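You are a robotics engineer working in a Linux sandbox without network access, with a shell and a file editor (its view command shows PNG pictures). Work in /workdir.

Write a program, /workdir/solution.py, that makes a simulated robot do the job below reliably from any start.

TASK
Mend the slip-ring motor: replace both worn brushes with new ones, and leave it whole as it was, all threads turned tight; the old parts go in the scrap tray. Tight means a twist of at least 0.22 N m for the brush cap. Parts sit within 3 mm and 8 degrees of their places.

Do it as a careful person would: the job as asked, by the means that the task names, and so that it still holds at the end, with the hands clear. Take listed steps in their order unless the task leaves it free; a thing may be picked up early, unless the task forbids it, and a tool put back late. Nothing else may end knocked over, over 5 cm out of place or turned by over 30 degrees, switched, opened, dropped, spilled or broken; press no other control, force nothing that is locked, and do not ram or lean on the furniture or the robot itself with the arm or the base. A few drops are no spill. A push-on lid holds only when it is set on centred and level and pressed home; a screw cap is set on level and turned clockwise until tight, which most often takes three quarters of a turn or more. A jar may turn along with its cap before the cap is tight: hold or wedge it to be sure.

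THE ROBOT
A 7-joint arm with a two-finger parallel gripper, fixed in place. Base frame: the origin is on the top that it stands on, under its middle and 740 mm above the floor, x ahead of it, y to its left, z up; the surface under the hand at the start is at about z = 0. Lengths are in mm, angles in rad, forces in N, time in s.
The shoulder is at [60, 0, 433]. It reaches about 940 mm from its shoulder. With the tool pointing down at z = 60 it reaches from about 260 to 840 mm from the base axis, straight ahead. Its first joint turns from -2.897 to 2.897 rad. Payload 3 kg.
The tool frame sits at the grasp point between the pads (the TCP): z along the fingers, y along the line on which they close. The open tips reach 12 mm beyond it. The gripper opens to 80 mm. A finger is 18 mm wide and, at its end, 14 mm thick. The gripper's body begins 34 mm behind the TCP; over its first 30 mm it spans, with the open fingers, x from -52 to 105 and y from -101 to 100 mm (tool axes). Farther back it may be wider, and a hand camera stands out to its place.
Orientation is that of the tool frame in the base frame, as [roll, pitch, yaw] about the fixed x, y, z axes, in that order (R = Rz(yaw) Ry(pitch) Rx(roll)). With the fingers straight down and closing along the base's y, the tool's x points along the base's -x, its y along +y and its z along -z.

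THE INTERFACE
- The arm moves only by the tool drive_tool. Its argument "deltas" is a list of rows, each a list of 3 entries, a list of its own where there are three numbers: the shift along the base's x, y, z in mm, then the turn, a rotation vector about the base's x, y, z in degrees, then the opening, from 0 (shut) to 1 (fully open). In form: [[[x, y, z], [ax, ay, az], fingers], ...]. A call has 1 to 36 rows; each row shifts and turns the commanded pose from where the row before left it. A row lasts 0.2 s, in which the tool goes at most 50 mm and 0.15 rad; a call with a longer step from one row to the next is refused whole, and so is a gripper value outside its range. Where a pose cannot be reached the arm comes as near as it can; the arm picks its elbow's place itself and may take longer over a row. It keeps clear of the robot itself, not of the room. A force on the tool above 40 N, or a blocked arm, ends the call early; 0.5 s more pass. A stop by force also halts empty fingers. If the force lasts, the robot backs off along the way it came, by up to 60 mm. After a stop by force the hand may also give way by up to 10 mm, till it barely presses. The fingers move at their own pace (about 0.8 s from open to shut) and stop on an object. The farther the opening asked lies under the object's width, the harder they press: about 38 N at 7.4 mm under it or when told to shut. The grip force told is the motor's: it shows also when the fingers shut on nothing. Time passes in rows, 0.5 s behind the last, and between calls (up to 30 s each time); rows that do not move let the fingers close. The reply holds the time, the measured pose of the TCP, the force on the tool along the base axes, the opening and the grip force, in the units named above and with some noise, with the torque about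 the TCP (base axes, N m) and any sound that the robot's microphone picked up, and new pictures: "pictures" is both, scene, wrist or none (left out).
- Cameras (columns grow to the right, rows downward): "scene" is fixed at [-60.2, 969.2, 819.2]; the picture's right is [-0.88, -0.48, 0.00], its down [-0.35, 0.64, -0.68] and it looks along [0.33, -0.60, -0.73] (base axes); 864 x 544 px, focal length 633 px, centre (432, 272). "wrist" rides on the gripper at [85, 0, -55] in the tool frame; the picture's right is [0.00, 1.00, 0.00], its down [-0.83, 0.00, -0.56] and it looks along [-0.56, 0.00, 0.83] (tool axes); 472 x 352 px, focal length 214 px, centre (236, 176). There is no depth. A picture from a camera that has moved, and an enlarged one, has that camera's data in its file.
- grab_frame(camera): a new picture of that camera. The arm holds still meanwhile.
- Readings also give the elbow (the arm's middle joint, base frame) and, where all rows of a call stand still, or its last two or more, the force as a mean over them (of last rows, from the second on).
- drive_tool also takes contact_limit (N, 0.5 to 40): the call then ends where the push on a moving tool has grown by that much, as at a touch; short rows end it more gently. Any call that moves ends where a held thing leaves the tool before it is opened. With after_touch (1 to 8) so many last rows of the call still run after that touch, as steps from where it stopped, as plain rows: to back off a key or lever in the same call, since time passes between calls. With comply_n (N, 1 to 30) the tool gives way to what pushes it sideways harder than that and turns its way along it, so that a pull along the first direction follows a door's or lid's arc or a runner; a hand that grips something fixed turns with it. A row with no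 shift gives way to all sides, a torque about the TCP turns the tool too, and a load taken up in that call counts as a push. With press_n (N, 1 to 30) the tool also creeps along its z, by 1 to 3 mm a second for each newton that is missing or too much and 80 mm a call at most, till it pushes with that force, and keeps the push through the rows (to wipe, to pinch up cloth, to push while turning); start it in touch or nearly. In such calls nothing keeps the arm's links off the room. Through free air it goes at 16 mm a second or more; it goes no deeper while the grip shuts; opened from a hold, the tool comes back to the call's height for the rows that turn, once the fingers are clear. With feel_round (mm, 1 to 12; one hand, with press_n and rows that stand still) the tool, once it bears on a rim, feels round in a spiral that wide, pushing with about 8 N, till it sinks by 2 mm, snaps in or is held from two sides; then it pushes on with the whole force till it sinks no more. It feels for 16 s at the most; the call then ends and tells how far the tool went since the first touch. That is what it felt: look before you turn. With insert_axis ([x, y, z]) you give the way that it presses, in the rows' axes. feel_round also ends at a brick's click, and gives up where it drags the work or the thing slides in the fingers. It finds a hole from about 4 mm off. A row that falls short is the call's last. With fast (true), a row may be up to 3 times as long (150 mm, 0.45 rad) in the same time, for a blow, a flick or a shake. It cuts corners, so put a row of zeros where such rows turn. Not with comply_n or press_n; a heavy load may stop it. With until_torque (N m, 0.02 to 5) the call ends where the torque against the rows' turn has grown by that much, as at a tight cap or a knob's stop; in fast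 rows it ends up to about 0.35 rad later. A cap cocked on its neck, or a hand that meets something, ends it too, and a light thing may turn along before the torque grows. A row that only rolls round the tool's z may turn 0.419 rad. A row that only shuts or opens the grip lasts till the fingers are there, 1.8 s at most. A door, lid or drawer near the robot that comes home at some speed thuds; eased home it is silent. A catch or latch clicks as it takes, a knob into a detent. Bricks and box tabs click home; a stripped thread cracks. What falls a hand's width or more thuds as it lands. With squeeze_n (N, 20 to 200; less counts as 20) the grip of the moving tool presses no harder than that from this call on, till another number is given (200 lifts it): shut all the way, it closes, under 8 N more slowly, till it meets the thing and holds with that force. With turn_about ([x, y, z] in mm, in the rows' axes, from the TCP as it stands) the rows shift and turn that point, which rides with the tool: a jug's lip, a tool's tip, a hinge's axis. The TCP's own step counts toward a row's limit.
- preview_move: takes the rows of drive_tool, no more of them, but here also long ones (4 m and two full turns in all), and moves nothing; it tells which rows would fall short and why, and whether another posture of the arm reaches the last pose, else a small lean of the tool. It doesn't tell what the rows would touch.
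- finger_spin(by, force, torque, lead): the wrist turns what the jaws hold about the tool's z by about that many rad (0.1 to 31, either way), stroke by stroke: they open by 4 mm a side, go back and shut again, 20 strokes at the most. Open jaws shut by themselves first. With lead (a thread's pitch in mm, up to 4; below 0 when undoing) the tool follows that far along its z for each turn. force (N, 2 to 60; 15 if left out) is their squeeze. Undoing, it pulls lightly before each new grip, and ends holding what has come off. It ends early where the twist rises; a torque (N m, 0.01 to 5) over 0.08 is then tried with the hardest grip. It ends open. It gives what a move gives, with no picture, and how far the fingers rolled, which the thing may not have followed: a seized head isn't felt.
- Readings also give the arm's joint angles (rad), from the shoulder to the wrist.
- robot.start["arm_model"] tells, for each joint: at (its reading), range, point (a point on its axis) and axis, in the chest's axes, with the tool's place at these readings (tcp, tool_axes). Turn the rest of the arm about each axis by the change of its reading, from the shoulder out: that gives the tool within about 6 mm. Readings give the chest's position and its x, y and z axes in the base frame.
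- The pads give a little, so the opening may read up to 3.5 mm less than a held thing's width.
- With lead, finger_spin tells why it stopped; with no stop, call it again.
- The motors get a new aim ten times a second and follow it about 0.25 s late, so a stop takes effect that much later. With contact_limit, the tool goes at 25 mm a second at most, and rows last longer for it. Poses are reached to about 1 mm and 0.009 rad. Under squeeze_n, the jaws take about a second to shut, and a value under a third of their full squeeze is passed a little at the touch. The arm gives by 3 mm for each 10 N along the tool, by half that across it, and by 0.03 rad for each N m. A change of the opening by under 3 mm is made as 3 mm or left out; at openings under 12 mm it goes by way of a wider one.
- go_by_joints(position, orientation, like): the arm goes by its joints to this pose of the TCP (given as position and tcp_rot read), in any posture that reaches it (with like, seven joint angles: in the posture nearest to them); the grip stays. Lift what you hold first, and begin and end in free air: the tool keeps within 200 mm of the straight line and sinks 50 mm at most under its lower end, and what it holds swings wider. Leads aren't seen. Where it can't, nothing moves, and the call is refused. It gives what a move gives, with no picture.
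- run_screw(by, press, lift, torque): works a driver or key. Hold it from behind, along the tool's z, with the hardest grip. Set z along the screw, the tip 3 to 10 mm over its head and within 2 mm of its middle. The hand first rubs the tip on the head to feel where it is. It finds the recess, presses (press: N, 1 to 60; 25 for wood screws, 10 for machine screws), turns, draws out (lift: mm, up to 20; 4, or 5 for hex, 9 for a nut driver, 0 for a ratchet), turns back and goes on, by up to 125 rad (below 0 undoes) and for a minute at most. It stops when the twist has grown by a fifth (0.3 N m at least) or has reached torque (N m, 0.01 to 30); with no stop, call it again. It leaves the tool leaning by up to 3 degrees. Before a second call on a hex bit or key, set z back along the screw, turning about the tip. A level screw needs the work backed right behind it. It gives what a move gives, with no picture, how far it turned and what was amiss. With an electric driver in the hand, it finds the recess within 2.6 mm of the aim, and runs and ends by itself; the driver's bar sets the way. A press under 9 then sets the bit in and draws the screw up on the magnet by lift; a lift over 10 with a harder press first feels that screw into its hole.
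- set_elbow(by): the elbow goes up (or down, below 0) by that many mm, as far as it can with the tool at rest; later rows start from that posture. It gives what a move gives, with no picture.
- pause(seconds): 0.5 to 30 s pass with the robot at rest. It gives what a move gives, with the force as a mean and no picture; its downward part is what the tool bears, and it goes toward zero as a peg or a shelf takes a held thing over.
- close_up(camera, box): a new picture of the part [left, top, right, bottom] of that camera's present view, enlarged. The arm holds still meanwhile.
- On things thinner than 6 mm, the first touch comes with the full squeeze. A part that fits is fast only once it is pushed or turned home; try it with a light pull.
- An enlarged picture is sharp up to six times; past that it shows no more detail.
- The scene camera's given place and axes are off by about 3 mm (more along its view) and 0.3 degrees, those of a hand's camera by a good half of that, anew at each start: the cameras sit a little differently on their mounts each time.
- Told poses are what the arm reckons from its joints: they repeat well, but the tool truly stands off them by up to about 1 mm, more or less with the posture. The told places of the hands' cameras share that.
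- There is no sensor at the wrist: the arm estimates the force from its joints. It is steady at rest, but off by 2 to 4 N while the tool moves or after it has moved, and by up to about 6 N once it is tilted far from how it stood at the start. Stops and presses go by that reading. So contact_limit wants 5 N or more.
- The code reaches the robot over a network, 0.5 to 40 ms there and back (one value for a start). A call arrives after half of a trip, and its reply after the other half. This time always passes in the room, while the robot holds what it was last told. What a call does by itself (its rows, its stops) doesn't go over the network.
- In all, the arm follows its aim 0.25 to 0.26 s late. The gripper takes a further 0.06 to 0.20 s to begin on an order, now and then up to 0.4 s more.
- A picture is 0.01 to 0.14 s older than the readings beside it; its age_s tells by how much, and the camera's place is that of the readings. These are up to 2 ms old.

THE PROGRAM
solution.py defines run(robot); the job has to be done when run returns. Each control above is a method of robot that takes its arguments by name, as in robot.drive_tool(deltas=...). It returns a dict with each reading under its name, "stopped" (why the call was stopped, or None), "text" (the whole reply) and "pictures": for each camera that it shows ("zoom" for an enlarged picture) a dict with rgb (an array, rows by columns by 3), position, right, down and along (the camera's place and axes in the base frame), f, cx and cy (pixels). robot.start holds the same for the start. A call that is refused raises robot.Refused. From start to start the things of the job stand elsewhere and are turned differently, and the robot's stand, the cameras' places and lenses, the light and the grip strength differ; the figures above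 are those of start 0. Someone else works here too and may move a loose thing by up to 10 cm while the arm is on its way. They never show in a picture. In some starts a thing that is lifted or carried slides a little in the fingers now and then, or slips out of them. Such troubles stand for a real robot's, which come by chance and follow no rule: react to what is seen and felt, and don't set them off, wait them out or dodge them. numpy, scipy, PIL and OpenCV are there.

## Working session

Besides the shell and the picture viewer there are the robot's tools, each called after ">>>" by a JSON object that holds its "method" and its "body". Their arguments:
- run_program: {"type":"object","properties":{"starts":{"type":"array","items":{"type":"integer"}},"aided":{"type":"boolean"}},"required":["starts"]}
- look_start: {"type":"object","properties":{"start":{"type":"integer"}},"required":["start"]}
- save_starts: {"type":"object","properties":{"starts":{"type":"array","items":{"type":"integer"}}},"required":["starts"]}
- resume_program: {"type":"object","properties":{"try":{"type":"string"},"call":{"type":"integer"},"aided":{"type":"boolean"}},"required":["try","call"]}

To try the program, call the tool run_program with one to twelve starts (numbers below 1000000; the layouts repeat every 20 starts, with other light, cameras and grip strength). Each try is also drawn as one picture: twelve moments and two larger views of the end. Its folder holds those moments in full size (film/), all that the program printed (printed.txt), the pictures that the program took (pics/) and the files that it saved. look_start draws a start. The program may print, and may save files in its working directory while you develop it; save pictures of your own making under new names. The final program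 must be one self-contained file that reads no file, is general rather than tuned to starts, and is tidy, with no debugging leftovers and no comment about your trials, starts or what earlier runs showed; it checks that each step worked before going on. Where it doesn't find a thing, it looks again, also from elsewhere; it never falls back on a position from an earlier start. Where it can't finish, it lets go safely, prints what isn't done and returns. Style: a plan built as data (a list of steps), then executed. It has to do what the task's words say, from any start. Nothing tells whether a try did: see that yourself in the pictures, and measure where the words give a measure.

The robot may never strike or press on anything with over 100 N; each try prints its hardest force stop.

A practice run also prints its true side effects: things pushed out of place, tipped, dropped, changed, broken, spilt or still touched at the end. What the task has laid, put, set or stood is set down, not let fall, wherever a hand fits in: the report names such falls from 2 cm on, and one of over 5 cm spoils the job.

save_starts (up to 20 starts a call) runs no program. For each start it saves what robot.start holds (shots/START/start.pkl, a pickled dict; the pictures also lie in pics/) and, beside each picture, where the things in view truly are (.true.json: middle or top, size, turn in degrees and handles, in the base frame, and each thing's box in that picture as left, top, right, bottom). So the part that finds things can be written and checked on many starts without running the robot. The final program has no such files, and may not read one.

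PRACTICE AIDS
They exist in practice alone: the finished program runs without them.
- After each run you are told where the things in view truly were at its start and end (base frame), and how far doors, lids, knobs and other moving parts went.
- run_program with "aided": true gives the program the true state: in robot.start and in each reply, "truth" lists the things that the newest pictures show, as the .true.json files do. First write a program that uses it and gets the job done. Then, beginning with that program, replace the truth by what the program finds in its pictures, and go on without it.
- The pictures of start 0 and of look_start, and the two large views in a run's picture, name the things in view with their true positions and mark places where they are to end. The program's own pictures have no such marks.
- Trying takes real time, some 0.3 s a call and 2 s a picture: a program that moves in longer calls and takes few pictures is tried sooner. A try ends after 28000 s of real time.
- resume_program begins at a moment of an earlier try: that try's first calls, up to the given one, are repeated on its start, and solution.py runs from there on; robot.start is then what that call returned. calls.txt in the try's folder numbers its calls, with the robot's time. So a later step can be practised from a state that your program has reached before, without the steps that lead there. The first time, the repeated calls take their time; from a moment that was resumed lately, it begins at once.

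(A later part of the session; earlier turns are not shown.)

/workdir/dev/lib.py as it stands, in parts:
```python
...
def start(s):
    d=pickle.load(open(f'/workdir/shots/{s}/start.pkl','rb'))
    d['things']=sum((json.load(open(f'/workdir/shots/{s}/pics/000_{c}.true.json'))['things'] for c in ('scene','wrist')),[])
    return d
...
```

View /workdir/runs/050_start302/film.png

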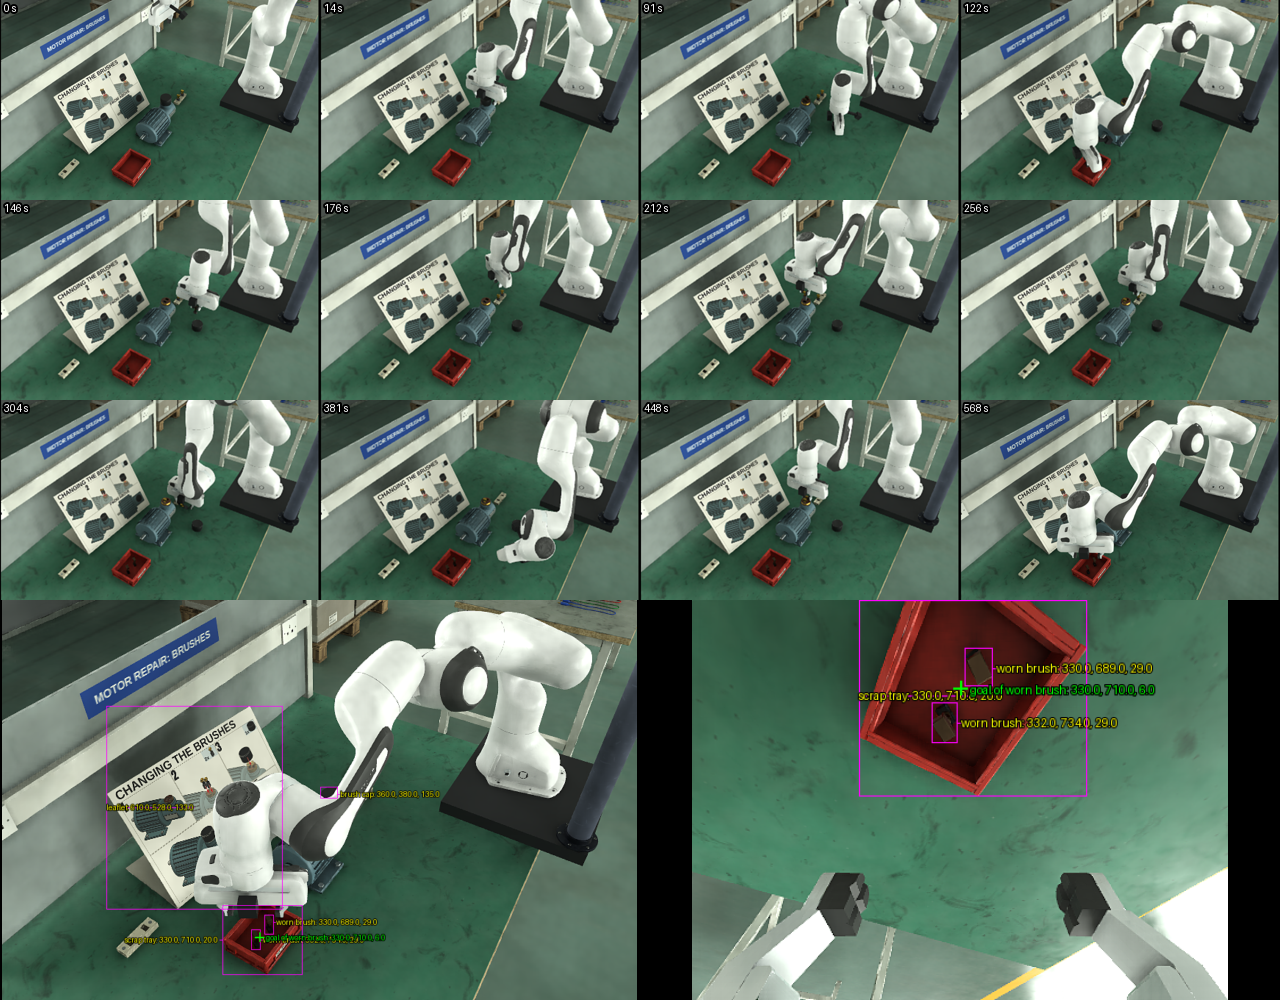

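>>> {"method": "run_program", "body": {"starts": [312,313,314,315,316,317,318,319,320,321,322,323]}}

```text
start 312: the program ran to its end; ended at 503 s after 214 calls; force stops 0; side effects: none; picture: runs/051_start312/film.png
truly, at the start (base frame, mm): new brush middle [320.0, 132.0, 27.0], turned -90.0 degrees; new brush middle [320.0, 88.0, 27.0], turned -90.0 degrees; brush cap middle [310.0, 280.0, 135.0], turned -90.0 degrees; scrap tray top [280.0, 610.0, 6.0], turned -90.0 degrees; scrap tray middle [280.0, 610.0, 20.0], turned -90.0 degrees
truly, at the end (base frame, mm): brush cap middle [310.0, 280.0, 135.0], turned 83.0 degrees; worn brush middle [281.0, 649.0, 11.0], turned 86.0 degrees; worn brush middle [275.0, 594.0, 11.0], turned -98.0 degrees; scrap tray top [278.0, 617.0, 6.0], turned -90.0 degrees; scrap tray middle [278.0, 617.0, 20.0], turned -90.0 degrees; leaflet middle [515.0, 372.0, 133.0], turned -100.0 degrees
Trouble with 'scrap the first worn brush': the part slipped out of the fingers
Trouble with 'see both worn brushes in the tray': the part slipped out of the fingers
Done.

start 313: the program ran to its end; ended at 484 s after 206 calls; force stops 0; side effects: none; picture: runs/051_start313/film.png
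truly, at the start (base frame, mm): new brush middle [699.0, -176.0, 27.0], turned -45.0 degrees; new brush middle [730.0, -207.0, 27.0], turned -45.0 degrees; brush cap middle [587.0, -78.0, 135.0], turned -45.0 degrees; scrap tray top [332.0, 134.0, 6.0], turned -45.0 degrees
truly, at the end (base frame, mm): brush cap middle [587.0, -78.0, 135.0], turned 138.0 degrees; worn brush middle [317.0, 149.0, 29.0], turned -15.0 degrees; worn brush middle [345.0, 110.0, 11.0], turned -118.0 degrees; scrap tray top [332.0, 134.0, 6.0], turned -45.0 degrees; scrap tray middle [332.0, 134.0, 20.0], turned -45.0 degrees
Trouble with 'take the cap off': the part slipped out of the fingers
Trouble with 'scrap the first worn brush': the part slipped out of the fingers
Done.

start 314: the program ran to its end; ended at 493 s after 202 calls; force stops 0; side effects: none; picture: runs/051_start314/film.png
truly, at the start (base frame, mm): new brush middle [370.0, 182.0, 27.0], turned -90.0 degrees; new brush middle [370.0, 138.0, 27.0], turned -90.0 degrees; brush cap middle [360.0, 330.0, 135.0], turned -90.0 degrees; scrap tray top [330.0, 660.0, 6.0], turned -90.0 degrees; leaflet middle [627.0, 273.0, 133.0], turned -81.0 degrees
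truly, at the end (base frame, mm): brush cap middle [360.0, 330.0, 135.0], turned 82.0 degrees; worn brush middle [331.0, 640.0, 29.0], turned 60.0 degrees; worn brush middle [330.0, 682.0, 29.0], turned -90.0 degrees; scrap tray top [330.0, 660.0, 6.0], turned -90.0 degrees; scrap tray middle [330.0, 660.0, 20.0], turned -90.0 degrees
Trouble with 'fit the second new brush': the part slipped out of the fingers
Done.

start 315: the program ran to its end; ended at 404 s after 164 calls; force stops 0; side effects: none; picture: runs/051_start315/film.png
truly, at the start (base frame, mm): new brush middle [370.0, 132.0, 27.0], turned -90.0 degrees; new brush middle [370.0, 88.0, 27.0], turned -90.0 degrees; brush cap middle [360.0, 280.0, 135.0], turned -90.0 degrees; scrap tray top [330.0, 610.0, 6.0], turned -90.0 degrees; scrap tray middle [330.0, 610.0, 20.0], turned -90.0 degrees; leaflet middle [599.0, 164.0, 133.0], turned -91.0 degrees
truly, at the end (base frame, mm): brush cap middle [360.0, 280.0, 135.0], turned -160.0 degrees; worn brush middle [334.0, 590.0, 29.0], turned 60.0 degrees; worn brush middle [330.0, 633.0, 29.0], turned -89.0 degrees; scrap tray top [330.0, 610.0, 6.0], turned -90.0 degrees; scrap tray middle [330.0, 610.0, 20.0], turned -90.0 degrees
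Done.

start 316: the program ran to its end; ended at 404 s after 158 calls; force stops 0; side effects: none; picture: runs/051_start316/film.png
truly, at the start (base frame, mm): new brush middle [182.0, -270.0, 27.0], turned -180.0 degrees; new brush middle [138.0, -270.0, 27.0], turned -180.0 degrees; brush cap middle [330.0, -260.0, 135.0], turned -180.0 degrees; scrap tray top [660.0, -230.0, 6.0], turned -180.0 degrees; scrap tray middle [660.0, -230.0, 20.0], turned -180.0 degrees
truly, at the end (base frame, mm): brush cap middle [330.0, -260.0, 135.0], turned 174.0 degrees; worn brush middle [673.0, -254.0, 14.0], turned -147.0 degrees; worn brush middle [692.0, -230.0, 11.0], turned -92.0 degrees; scrap tray top [660.0, -230.0, 6.0], turned -180.0 degrees; scrap tray middle [660.0, -230.0, 20.0], turned -180.0 degrees
Trouble with 'scrap the second worn brush': the part slipped out of the fingers
Done.

start 317: the program ran to its end; ended at 416 s after 157 calls; force stops 0; side effects: none; picture: runs/051_start317/film.png
truly, at the start (base frame, mm): new brush middle [370.0, 132.0, 27.0], turned -90.0 degrees; new brush middle [370.0, 88.0, 27.0], turned -90.0 degrees; brush cap middle [360.0, 280.0, 135.0], turned -90.0 degrees; scrap tray top [330.0, 610.0, 6.0], turned -90.0 degrees; leaflet middle [643.0, 229.0, 133.0], turned -92.0 degrees
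truly, at the end (base frame, mm): brush cap middle [360.0, 280.0, 135.0], turned -104.0 degrees; worn brush middle [331.0, 589.0, 29.0], turned 60.0 degrees; worn brush middle [330.0, 633.0, 29.0], turned -89.0 degrees; scrap tray top [330.0, 610.0, 6.0], turned -90.0 degrees; scrap tray middle [330.0, 610.0, 20.0], turned -90.0 degrees
Done.

start 318: the program ran to its end; ended at 423 s after 159 calls; force stops 0; side effects: none; picture: runs/051_start318/film.png
truly, at the start (base frame, mm): new brush middle [82.0, -320.0, 27.0], turned 180.0 degrees; new brush middle [38.0, -320.0, 27.0], turned 180.0 degrees; brush cap middle [230.0, -310.0, 135.0], turned 180.0 degrees; scrap tray top [560.0, -280.0, 6.0], turned 180.0 degrees; leaflet middle [292.0, -543.0, 133.0], turned -179.0 degrees
truly, at the end (base frame, mm): brush cap middle [230.0, -310.0, 135.0], turned 140.0 degrees; worn brush middle [538.0, -281.0, 29.0], turned -30.0 degrees; worn brush middle [581.0, -280.0, 29.0], turned 180.0 degrees; scrap tray top [560.0, -280.0, 6.0], turned 180.0 degrees; scrap tray middle [560.0, -280.0, 20.0], turned 180.0 degrees; leaflet middle [292.0, -543.0, 133.0], turned -179.0 degrees
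Done.

start 319: the program ran to its end; ended at 406 s after 163 calls; force stops 0; side effects: none; picture: runs/051_start319/film.png
truly, at the start (base frame, mm): new brush middle [182.0, -270.0, 27.0], turned -180.0 degrees; new brush middle [138.0, -270.0, 27.0], turned -180.0 degrees; brush cap middle [330.0, -260.0, 135.0], turned -180.0 degrees; scrap tray top [660.0, -230.0, 6.0], turned -180.0 degrees
truly, at the end (base frame, mm): brush cap middle [330.0, -260.0, 135.0], turned 112.0 degrees; worn brush middle [639.0, -230.0, 29.0], turned -30.0 degrees; worn brush middle [680.0, -230.0, 29.0], turned -180.0 degrees; scrap tray top [660.0, -230.0, 6.0], turned -180.0 degrees; scrap tray middle [660.0, -230.0, 20.0], turned -180.0 degrees; leaflet middle [443.0, -498.0, 133.0], turned -162.0 degrees
Done.

start 320: the program ran to its end; ended at 392 s after 152 calls; force stops 0; side effects: none; picture: runs/051_start320/film.png
truly, at the start (base frame, mm): new brush middle [320.0, 232.0, 27.0], turned -90.0 degrees; new brush middle [320.0, 188.0, 27.0], turned -90.0 degrees; brush cap middle [310.0, 380.0, 135.0], turned -90.0 degrees; scrap tray top [280.0, 710.0, 6.0], turned -90.0 degrees; leaflet middle [502.0, 448.0, 133.0], turned -91.0 degrees
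truly, at the end (base frame, mm): worn brush middle [281.0, 689.0, 29.0], turned 60.0 degrees; worn brush middle [281.0, 731.0, 29.0], turned -90.0 degrees; scrap tray top [280.0, 710.0, 6.0], turned -90.0 degrees; scrap tray middle [280.0, 710.0, 20.0], turned -90.0 degrees; leaflet middle [502.0, 448.0, 133.0], turned -91.0 degrees
Done.

start 321: the program ran to its end; ended at 472 s after 185 calls; force stops 0; side effects: none; picture: runs/051_start321/film.png
truly, at the start (base frame, mm): new brush middle [370.0, 282.0, 27.0], turned -90.0 degrees; new brush middle [370.0, 238.0, 27.0], turned -90.0 degrees; brush cap middle [360.0, 430.0, 135.0], turned -90.0 degrees; scrap tray top [330.0, 760.0, 6.0], turned -90.0 degrees; leaflet middle [620.0, 412.0, 133.0], turned -108.0 degrees
truly, at the end (base frame, mm): brush cap middle [360.0, 430.0, 135.0], turned -14.0 degrees; worn brush middle [319.0, 767.0, 14.0], turned -30.0 degrees; worn brush middle [335.0, 750.0, 11.0], turned -149.0 degrees; scrap tray top [331.0, 762.0, 6.0], turned -90.0 degrees; scrap tray middle [331.0, 762.0, 20.0], turned -90.0 degrees
Trouble with 'scrap the second worn brush': the part slipped out of the fingers
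Done.

start 322: the program ran to its end; ended at 400 s after 155 calls; force stops 0; side effects: none; picture: runs/051_start322/film.png
truly, at the start (base frame, mm): new brush middle [370.0, 232.0, 27.0], turned -90.0 degrees; new brush middle [370.0, 188.0, 27.0], turned -90.0 degrees; brush cap middle [360.0, 380.0, 135.0], turned -90.0 degrees; scrap tray top [330.0, 710.0, 6.0], turned -90.0 degrees; leaflet middle [610.0, 528.0, 133.0], turned -97.0 degrees
truly, at the end (base frame, mm): worn brush middle [331.0, 690.0, 29.0], turned 62.0 degrees; worn brush middle [332.0, 732.0, 29.0], turned -119.0 degrees; scrap tray top [330.0, 710.0, 6.0], turned -90.0 degrees; scrap tray middle [330.0, 710.0, 20.0], turned -90.0 degrees; leaflet middle [610.0, 528.0, 133.0], turned -97.0 degrees
Done.

start 323: the program ran to its end; ended at 393 s after 154 calls; force stops 0; side effects: none; picture: runs/051_start323/film.png
truly, at the start (base frame, mm): new brush middle [370.0, 182.0, 27.0], turned -90.0 degrees; new brush middle [370.0, 138.0, 27.0], turned -90.0 degrees; brush cap middle [360.0, 330.0, 135.0], turned -90.0 degrees; scrap tray top [330.0, 660.0, 6.0], turned -90.0 degrees
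truly, at the end (base frame, mm): brush cap middle [360.0, 330.0, 135.0], turned -38.0 degrees; worn brush middle [330.0, 640.0, 29.0], turned 60.0 degrees; worn brush middle [332.0, 682.0, 29.0], turned -90.0 degrees; scrap tray top [330.0, 660.0, 6.0], turned -90.0 degrees; scrap tray middle [330.0, 660.0, 20.0], turned -90.0 degrees
Done.
```

```bash
cd /workdir; python3 dev/verify.py 051; cmp solution.py runs/051_start323/solution.py && echo same; grep -l "" runs/05[01]_start*/printed.txt | while read f; do echo "$(dirname $f | sed 's/.*start//'): $(tr '\n' '|' < $f)"; done | grep -v ": Done.|$"
```

```text
same
302: Trouble with 'fit the second new brush': the part slipped out of the fingers|Trouble with 'fit the second new brush': the fingers do not pass the new brush|Done.|
303: Trouble with 'scrap the second worn brush': the part slipped out of the fingers|Done.|
305: Trouble with 'take the cap off': the cap still holds|Done.|
312: Trouble with 'scrap the first worn brush': the part slipped out of the fingers|Trouble with 'see both worn brushes in the tray': the part slipped out of the fingers|Done.|
313: Trouble with 'take the cap off': the part slipped out of the fingers|Trouble with 'scrap the first worn brush': the part slipped out of the fingers|Done.|
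314: Trouble with 'fit the second new brush': the part slipped out of the fingers|Done.|
316: Trouble with 'scrap the second worn brush': the part slipped out of the fingers|Done.|
321: Trouble with 'scrap the second worn brush': the part slipped out of the fingers|Done.|
```

View /workdir/pics/verify_051.png

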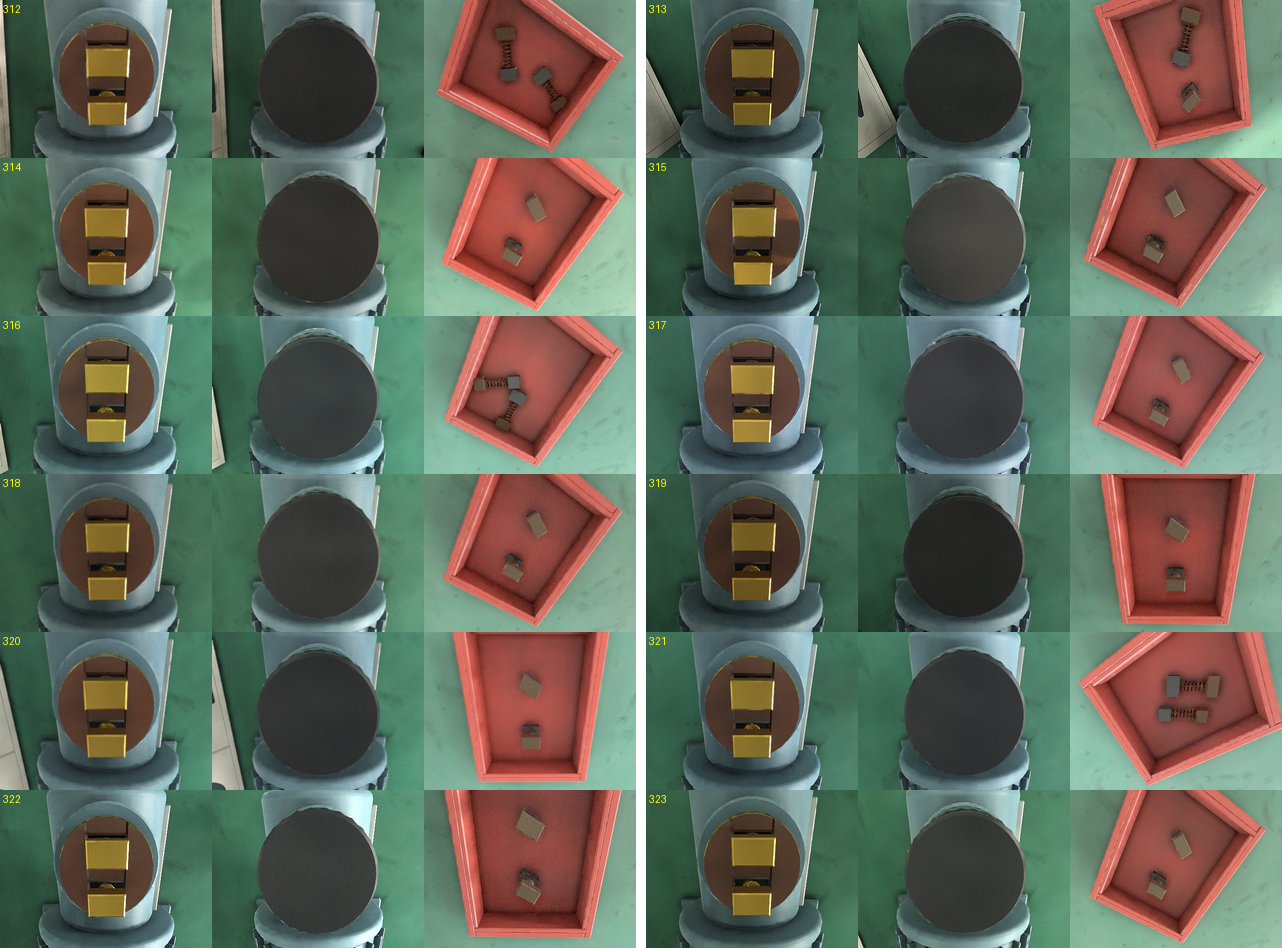

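```bash
cd /workdir; cp solution.py dev/bak/solution_final.py
for r in 051_start322 051_start313 050_start309; do echo $r; grep -A6 finger_spin runs/$r/calls.txt | tail -7 | paste -s; done
cat > solution.py <<'EOF'
def run(robot):
    s = robot.start
    print("at the end of the last tightening turn: moment", s["moment"], "gap", s["finger_gap"], "grip", s["grip_force"])
    twists = []
    robot.drive_tool(deltas=[[[0, 0, 0], [0, 0, 0], 0]] * 4, squeeze_n=200)
    for _ in range(12):
        r = robot.drive_tool(deltas=[[[0, 0, 0], [0, 0, 0.6], 0]] + [[[0, 0, 0], [0, 0, 0], 0]] * 2)
        twists.append(round(r["moment"][2], 2))
    print("twist while undoing in steps of 0.6 degrees:", twists)
EOF
```

```text
051_start322
143 384.5 s finger_spin	144 385.8 s drive_tool	145 386.8 s drive_tool	146 388.7 s drive_tool	147 390.2 s drive_tool	148 392.1 s drive_tool	149 393.4 s drive_tool
051_start313
159 395.1 s finger_spin	160 396.4 s drive_tool	161 400.1 s drive_tool	162 401.6 s drive_tool	163 403.2 s drive_tool	164 404.5 s drive_tool	165 405.8 s drive_tool
050_start309
140 368.6 s finger_spin	141 370.0 s drive_tool	142 373.7 s drive_tool	143 375.7 s drive_tool	144 377.2 s drive_tool	145 378.7 s drive_tool	146 380.1 s drive_tool
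```

>>> {"method": "resume_program", "body": {"try": "051_start322", "call": 147, "aided": true}}

```text
start 322: the program ran to its end; ended at 405 s after 13 calls; force stops 0; side effects: brush cap is still touched; picture: runs/052_start322/film.png
truly, at the start (base frame, mm): new brush middle [370.0, 232.0, 27.0], turned -90.0 degrees; new brush middle [370.0, 188.0, 27.0], turned -90.0 degrees; brush cap middle [360.0, 380.0, 135.0], turned -90.0 degrees; scrap tray top [330.0, 710.0, 6.0], turned -90.0 degrees; leaflet middle [610.0, 528.0, 133.0], turned -97.0 degrees
truly, at the end (base frame, mm): brush cap middle [360.0, 380.0, 135.0], turned -7.0 degrees; worn brush middle [331.0, 690.0, 29.0], turned 62.0 degrees; worn brush middle [332.0, 732.0, 29.0], turned -119.0 degrees; scrap tray top [330.0, 710.0, 6.0], turned -90.0 degrees; leaflet middle [610.0, 528.0, 133.0], turned -97.0 degrees; scrap tray middle [330.0, 710.0, 20.0], turned -90.0 degrees
at the end of the last tightening turn: moment [-0.25, -0.32, 0.47] gap 53.7 grip 26.8
twist while undoing in steps of 0.6 degrees: [0.26, -0.1, -0.26, -0.34, -0.29, -0.23, 0.13, -0.27, -0.35, -0.17, 0.02, -0.08]
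```

>>> {"method": "resume_program", "body": {"try": "051_start313", "call": 163, "aided": true}}

```text
start 313: the program ran to its end; ended at 418 s after 13 calls; force stops 0; side effects: brush cap is still touched; picture: runs/053_start313/film.png
truly, at the start (base frame, mm): new brush middle [699.0, -176.0, 27.0], turned -45.0 degrees; new brush middle [730.0, -207.0, 27.0], turned -45.0 degrees; brush cap middle [587.0, -78.0, 135.0], turned -45.0 degrees; scrap tray top [332.0, 134.0, 6.0], turned -45.0 degrees
truly, at the end (base frame, mm): brush cap middle [587.0, -78.0, 135.0], turned 144.0 degrees; worn brush middle [317.0, 149.0, 29.0], turned -15.0 degrees; worn brush middle [499.0, -202.0, 5.0], turned 56.0 degrees; scrap tray top [332.0, 134.0, 6.0], turned -45.0 degrees; leaflet middle [806.0, 21.0, 133.0], turned -29.0 degrees; scrap tray middle [332.0, 134.0, 20.0], turned -45.0 degrees
at the end of the last tightening turn: moment [0.35, -0.38, 0.3] gap 53.3 grip 27.9
twist while undoing in steps of 0.6 degrees: [-0.23, -0.17, -0.2, -0.21, -0.05, -0.01, 0.02, -0.1, -0.05, 0.15, -0.16, 0.07]
```

>>> {"method": "resume_program", "body": {"try": "050_start309", "call": 144, "aided": true}}

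```text
start 309: the program ran to its end; ended at 392 s after 13 calls; force stops 0; side effects: brush cap is still touched; picture: runs/054_start309/film.png
truly, at the start (base frame, mm): new brush middle [426.0, -98.0, 27.0], turned -135.0 degrees; new brush middle [395.0, -129.0, 27.0], turned -135.0 degrees; brush cap middle [523.0, 14.0, 135.0], turned -135.0 degrees; scrap tray top [735.0, 269.0, 6.0], turned -135.0 degrees
truly, at the end (base frame, mm): brush cap middle [523.0, 14.0, 135.0], turned 68.0 degrees; worn brush middle [722.0, 255.0, 29.0], turned 15.0 degrees; worn brush middle [751.0, 284.0, 29.0], turned -135.0 degrees; scrap tray top [735.0, 269.0, 6.0], turned -135.0 degrees; leaflet middle [732.0, -136.0, 133.0], turned -121.0 degrees; scrap tray middle [735.0, 269.0, 20.0], turned -135.0 degrees
at the end of the last tightening turn: moment [-0.5, -0.49, 0.44] gap 53.6 grip 25.2
twist while undoing in steps of 0.6 degrees: [-0.2, 0.04, 0.16, -0.08, -0.21, -0.3, -0.23, -0.07, -0.23, -0.38, -0.25, -0.24]
```

```bash
cd /workdir; cat > solution.py <<'EOF'
def run(robot):
    still = lambda opening, n: robot.drive_tool(deltas=[[[0, 0, 0], [0, 0, 0], opening]] * n)
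    a = robot.pause(seconds=1)
    still(1, 4)
    b = robot.pause(seconds=1)
    print("turn's end", robot.start["moment"][2], "| gripping", a["moment"][2], "yaw", a["tcp_rot"][2], "| opened", b["moment"][2], "yaw", b["tcp_rot"][2])
EOF
```

```text
(no output)
```

>>> {"method": "resume_program", "body": {"try": "051_start313", "call": 163, "aided": true}}

```text
start 313: the program ran to its end; ended at 409 s after 3 calls; force stops 0; side effects: none; picture: runs/055_start313/film.png
truly, at the start (base frame, mm): new brush middle [699.0, -176.0, 27.0], turned -45.0 degrees; new brush middle [730.0, -207.0, 27.0], turned -45.0 degrees; brush cap middle [587.0, -78.0, 135.0], turned -45.0 degrees; scrap tray top [332.0, 134.0, 6.0], turned -45.0 degrees
truly, at the end (base frame, mm): brush cap middle [587.0, -78.0, 135.0], turned 138.0 degrees; worn brush middle [317.0, 149.0, 29.0], turned -15.0 degrees; worn brush middle [499.0, -202.0, 5.0], turned 56.0 degrees; scrap tray top [332.0, 134.0, 6.0], turned -45.0 degrees; leaflet middle [806.0, 21.0, 133.0], turned -29.0 degrees; scrap tray middle [332.0, 134.0, 20.0], turned -45.0 degrees
turn's end 0.3 | gripping 0.17 yaw -1.178 | opened -0.01 yaw -1.178
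```

>>> {"method": "resume_program", "body": {"try": "051_start322", "call": 147, "aided": true}}

```text
start 322: the program ran to its end; ended at 395 s after 3 calls; force stops 0; side effects: none; picture: runs/056_start322/film.png
truly, at the start (base frame, mm): new brush middle [370.0, 232.0, 27.0], turned -90.0 degrees; new brush middle [370.0, 188.0, 27.0], turned -90.0 degrees; brush cap middle [360.0, 380.0, 135.0], turned -90.0 degrees; scrap tray top [330.0, 710.0, 6.0], turned -90.0 degrees; leaflet middle [610.0, 528.0, 133.0], turned -97.0 degrees
truly, at the end (base frame, mm): brush cap middle [360.0, 380.0, 135.0], turned -14.0 degrees; worn brush middle [331.0, 690.0, 29.0], turned 62.0 degrees; worn brush middle [332.0, 732.0, 29.0], turned -119.0 degrees; scrap tray top [330.0, 710.0, 6.0], turned -90.0 degrees; leaflet middle [610.0, 528.0, 133.0], turned -97.0 degrees; scrap tray middle [330.0, 710.0, 20.0], turned -90.0 degrees
turn's end 0.47 | gripping -0.03 yaw -1.972 | opened 0.02 yaw -1.972
```

>>> {"method": "resume_program", "body": {"try": "050_start309", "call": 144, "aided": true}}

```text
start 309: the program ran to its end; ended at 382 s after 3 calls; force stops 0; side effects: none; picture: runs/057_start309/film.png
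truly, at the start (base frame, mm): new brush middle [426.0, -98.0, 27.0], turned -135.0 degrees; new brush middle [395.0, -129.0, 27.0], turned -135.0 degrees; brush cap middle [523.0, 14.0, 135.0], turned -135.0 degrees; scrap tray top [735.0, 269.0, 6.0], turned -135.0 degrees
truly, at the end (base frame, mm): brush cap middle [523.0, 14.0, 135.0], turned 62.0 degrees; worn brush middle [722.0, 255.0, 29.0], turned 15.0 degrees; worn brush middle [751.0, 284.0, 29.0], turned -135.0 degrees; scrap tray top [735.0, 269.0, 6.0], turned -135.0 degrees; leaflet middle [732.0, -136.0, 133.0], turned -121.0 degrees; scrap tray middle [735.0, 269.0, 20.0], turned -135.0 degrees
turn's end 0.44 | gripping 0.0 yaw -2.754 | opened -0.05 yaw -2.763
```

```bash
cd /workdir; cp solution.py dev/probe_twist.py; cp dev/bak/solution_final.py solution.py; cmp solution.py runs/051_start323/solution.py && echo restored
```

```text
restored
```

```bash
cd /workdir; cat > solution.py <<'EOF'
import numpy as np
def run(robot):
    def go(deg, opening, n=1, **o):
        return robot.drive_tool(deltas=[[[0, 0, 0], [0, 0, deg], opening]] * n, **o)
    def angle(r):
        caps = [t for t in r["truth"] if "cap" in str(t.get("name"))]
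        return {k: v for k, v in caps[0].items() if "turn" in k} if caps else None
    go(0, 1, 4); go(22.9 / 4, 1, 4)
    r = go(0, 0, 6, squeeze_n=200, pictures="wrist")
    print("gripped", r["grip_force"], r["moment"][2], angle(r))
    out = []
    for k in range(14):
        r = go(-2, 0, 1, pictures="wrist")
        out.append((r["moment"][2], *angle(r).values()))
    print("clockwise 2 degree steps (twist, cap angle):", out, r["text"][-120:] if "crack" in r["text"] else "")
    go(0, 1, 4)
EOF
```

```text
(no output)
```

>>> {"method": "resume_program", "body": {"try": "051_start313", "call": 163, "aided": true}}

```text
start 313: the program ran to its end; ended at 420 s after 18 calls; force stops 0; side effects: none; picture: runs/058_start313/film.png
truly, at the start (base frame, mm): new brush middle [699.0, -176.0, 27.0], turned -45.0 degrees; new brush middle [730.0, -207.0, 27.0], turned -45.0 degrees; brush cap middle [587.0, -78.0, 135.0], turned -45.0 degrees; scrap tray top [332.0, 134.0, 6.0], turned -45.0 degrees
truly, at the end (base frame, mm): brush cap middle [587.0, -78.0, 135.0], turned 129.0 degrees; worn brush middle [317.0, 149.0, 29.0], turned -15.0 degrees; worn brush middle [499.0, -202.0, 5.0], turned 56.0 degrees; scrap tray top [332.0, 134.0, 6.0], turned -45.0 degrees; leaflet middle [806.0, 21.0, 133.0], turned -29.0 degrees; scrap tray middle [332.0, 134.0, 20.0], turned -45.0 degrees
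gripped 28.3 0.3 {}
clockwise 2 degree steps (twist, cap angle): [(0.51,), (0.55,), (0.59,), (0.78,), (0.82,), (0.81,), (0.75,), (0.36,), (0.56,), (0.51,), (0.72,), (0.57,), (0.62,), (0.73,)]
```

>>> {"method": "resume_program", "body": {"try": "051_start322", "call": 147, "aided": true}}

```text
start 322: the program ran to its end; ended at 408 s after 18 calls; force stops 0; side effects: none; picture: runs/059_start322/film.png
truly, at the start (base frame, mm): new brush middle [370.0, 232.0, 27.0], turned -90.0 degrees; new brush middle [370.0, 188.0, 27.0], turned -90.0 degrees; brush cap middle [360.0, 380.0, 135.0], turned -90.0 degrees; scrap tray top [330.0, 710.0, 6.0], turned -90.0 degrees; leaflet middle [610.0, 528.0, 133.0], turned -97.0 degrees
truly, at the end (base frame, mm): brush cap middle [360.0, 380.0, 135.0], turned -28.0 degrees; worn brush middle [331.0, 690.0, 29.0], turned 62.0 degrees; worn brush middle [332.0, 732.0, 29.0], turned -119.0 degrees; scrap tray top [330.0, 710.0, 6.0], turned -90.0 degrees; leaflet middle [610.0, 528.0, 133.0], turned -97.0 degrees; scrap tray middle [330.0, 710.0, 20.0], turned -90.0 degrees
gripped 33.7 0.19 {}
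clockwise 2 degree steps (twist, cap angle): [(0.64,), (0.99,), (0.85,), (0.92,), (0.87,), (0.92,), (0.85,), (0.77,), (0.74,), (0.97,), (0.83,), (0.46,), (0.63,), (0.79,)]
```

```bash
cd /workdir; cp solution.py dev/probe_twist2.py; cp dev/bak/solution_final.py solution.py; cmp solution.py runs/051_start323/solution.py && echo restored
```

```text
restored
```

```bash
cd /workdir; cat > solution.py <<'EOF'
def run(robot):
    def go(deg, opening, n=1, **o):
        return robot.drive_tool(deltas=[[[0, 0, 0], [0, 0, deg], opening]] * n, **o)
    def cap(r):
        return [t for t in r["truth"] if "cap" in str(t.get("name"))][0]
    go(0, 1, 4); go(22.9 / 4, 1, 4)
    r = go(0, 0, 6, squeeze_n=200, pictures="wrist")
    print(cap(r))
    key = [k for k in cap(r) if "yaw" in k or "deg" in k or "angle" in k][0]
    out = [(r["moment"][2], cap(r)[key])]
    for k in range(14):
        r = go(-1, 0, 1, pictures="wrist")
        out.append((r["moment"][2], cap(r)[key]))
    print("clockwise 1 degree steps (twist, cap angle):", out)
    go(0, 1, 4)
EOF
```

```text
(no output)
```

>>> {"method": "resume_program", "body": {"try": "051_start313", "call": 163, "aided": true}}

```text
start 313: the program ran to its end; ended at 420 s after 18 calls; force stops 0; side effects: none; picture: runs/060_start313/film.png
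truly, at the start (base frame, mm): new brush middle [699.0, -176.0, 27.0], turned -45.0 degrees; new brush middle [730.0, -207.0, 27.0], turned -45.0 degrees; brush cap middle [587.0, -78.0, 135.0], turned -45.0 degrees; scrap tray top [332.0, 134.0, 6.0], turned -45.0 degrees
truly, at the end (base frame, mm): brush cap middle [587.0, -78.0, 135.0], turned 131.0 degrees; worn brush middle [317.0, 149.0, 29.0], turned -15.0 degrees; worn brush middle [499.0, -202.0, 5.0], turned 56.0 degrees; scrap tray top [332.0, 134.0, 6.0], turned -45.0 degrees; leaflet middle [806.0, 21.0, 133.0], turned -29.0 degrees; scrap tray middle [332.0, 134.0, 20.0], turned -45.0 degrees
{'name': 'brush cap', 'centre': [587.0, -78.0, 135.0], 'size': [54.0, 54.0, 33.0], 'yaw': 138.0, 'tilt': 0, 'foot_top_z': [119.0, 152.0]}
clockwise 1 degree steps (twist, cap angle): [(0.3, 138.0), (0.41, 138.0), (0.37, 137.0), (0.7, 137.0), (0.72, 136.0), (0.55, 136.0), (0.72, 135.0), (0.65, 135.0), (0.77, 134.0), (0.55, 134.0), (0.54, 133.0), (0.73, 133.0), (0.69, 132.0), (0.49, 131.0), (0.66, 131.0)]
```

```bash
cd /workdir; cp solution.py dev/probe_twist3.py; cp dev/bak/solution_final.py solution.py; cmp solution.py runs/051_start323/solution.py && cmp solution.py runs/050_start300/solution.py && echo restored
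```

```text
restored
```

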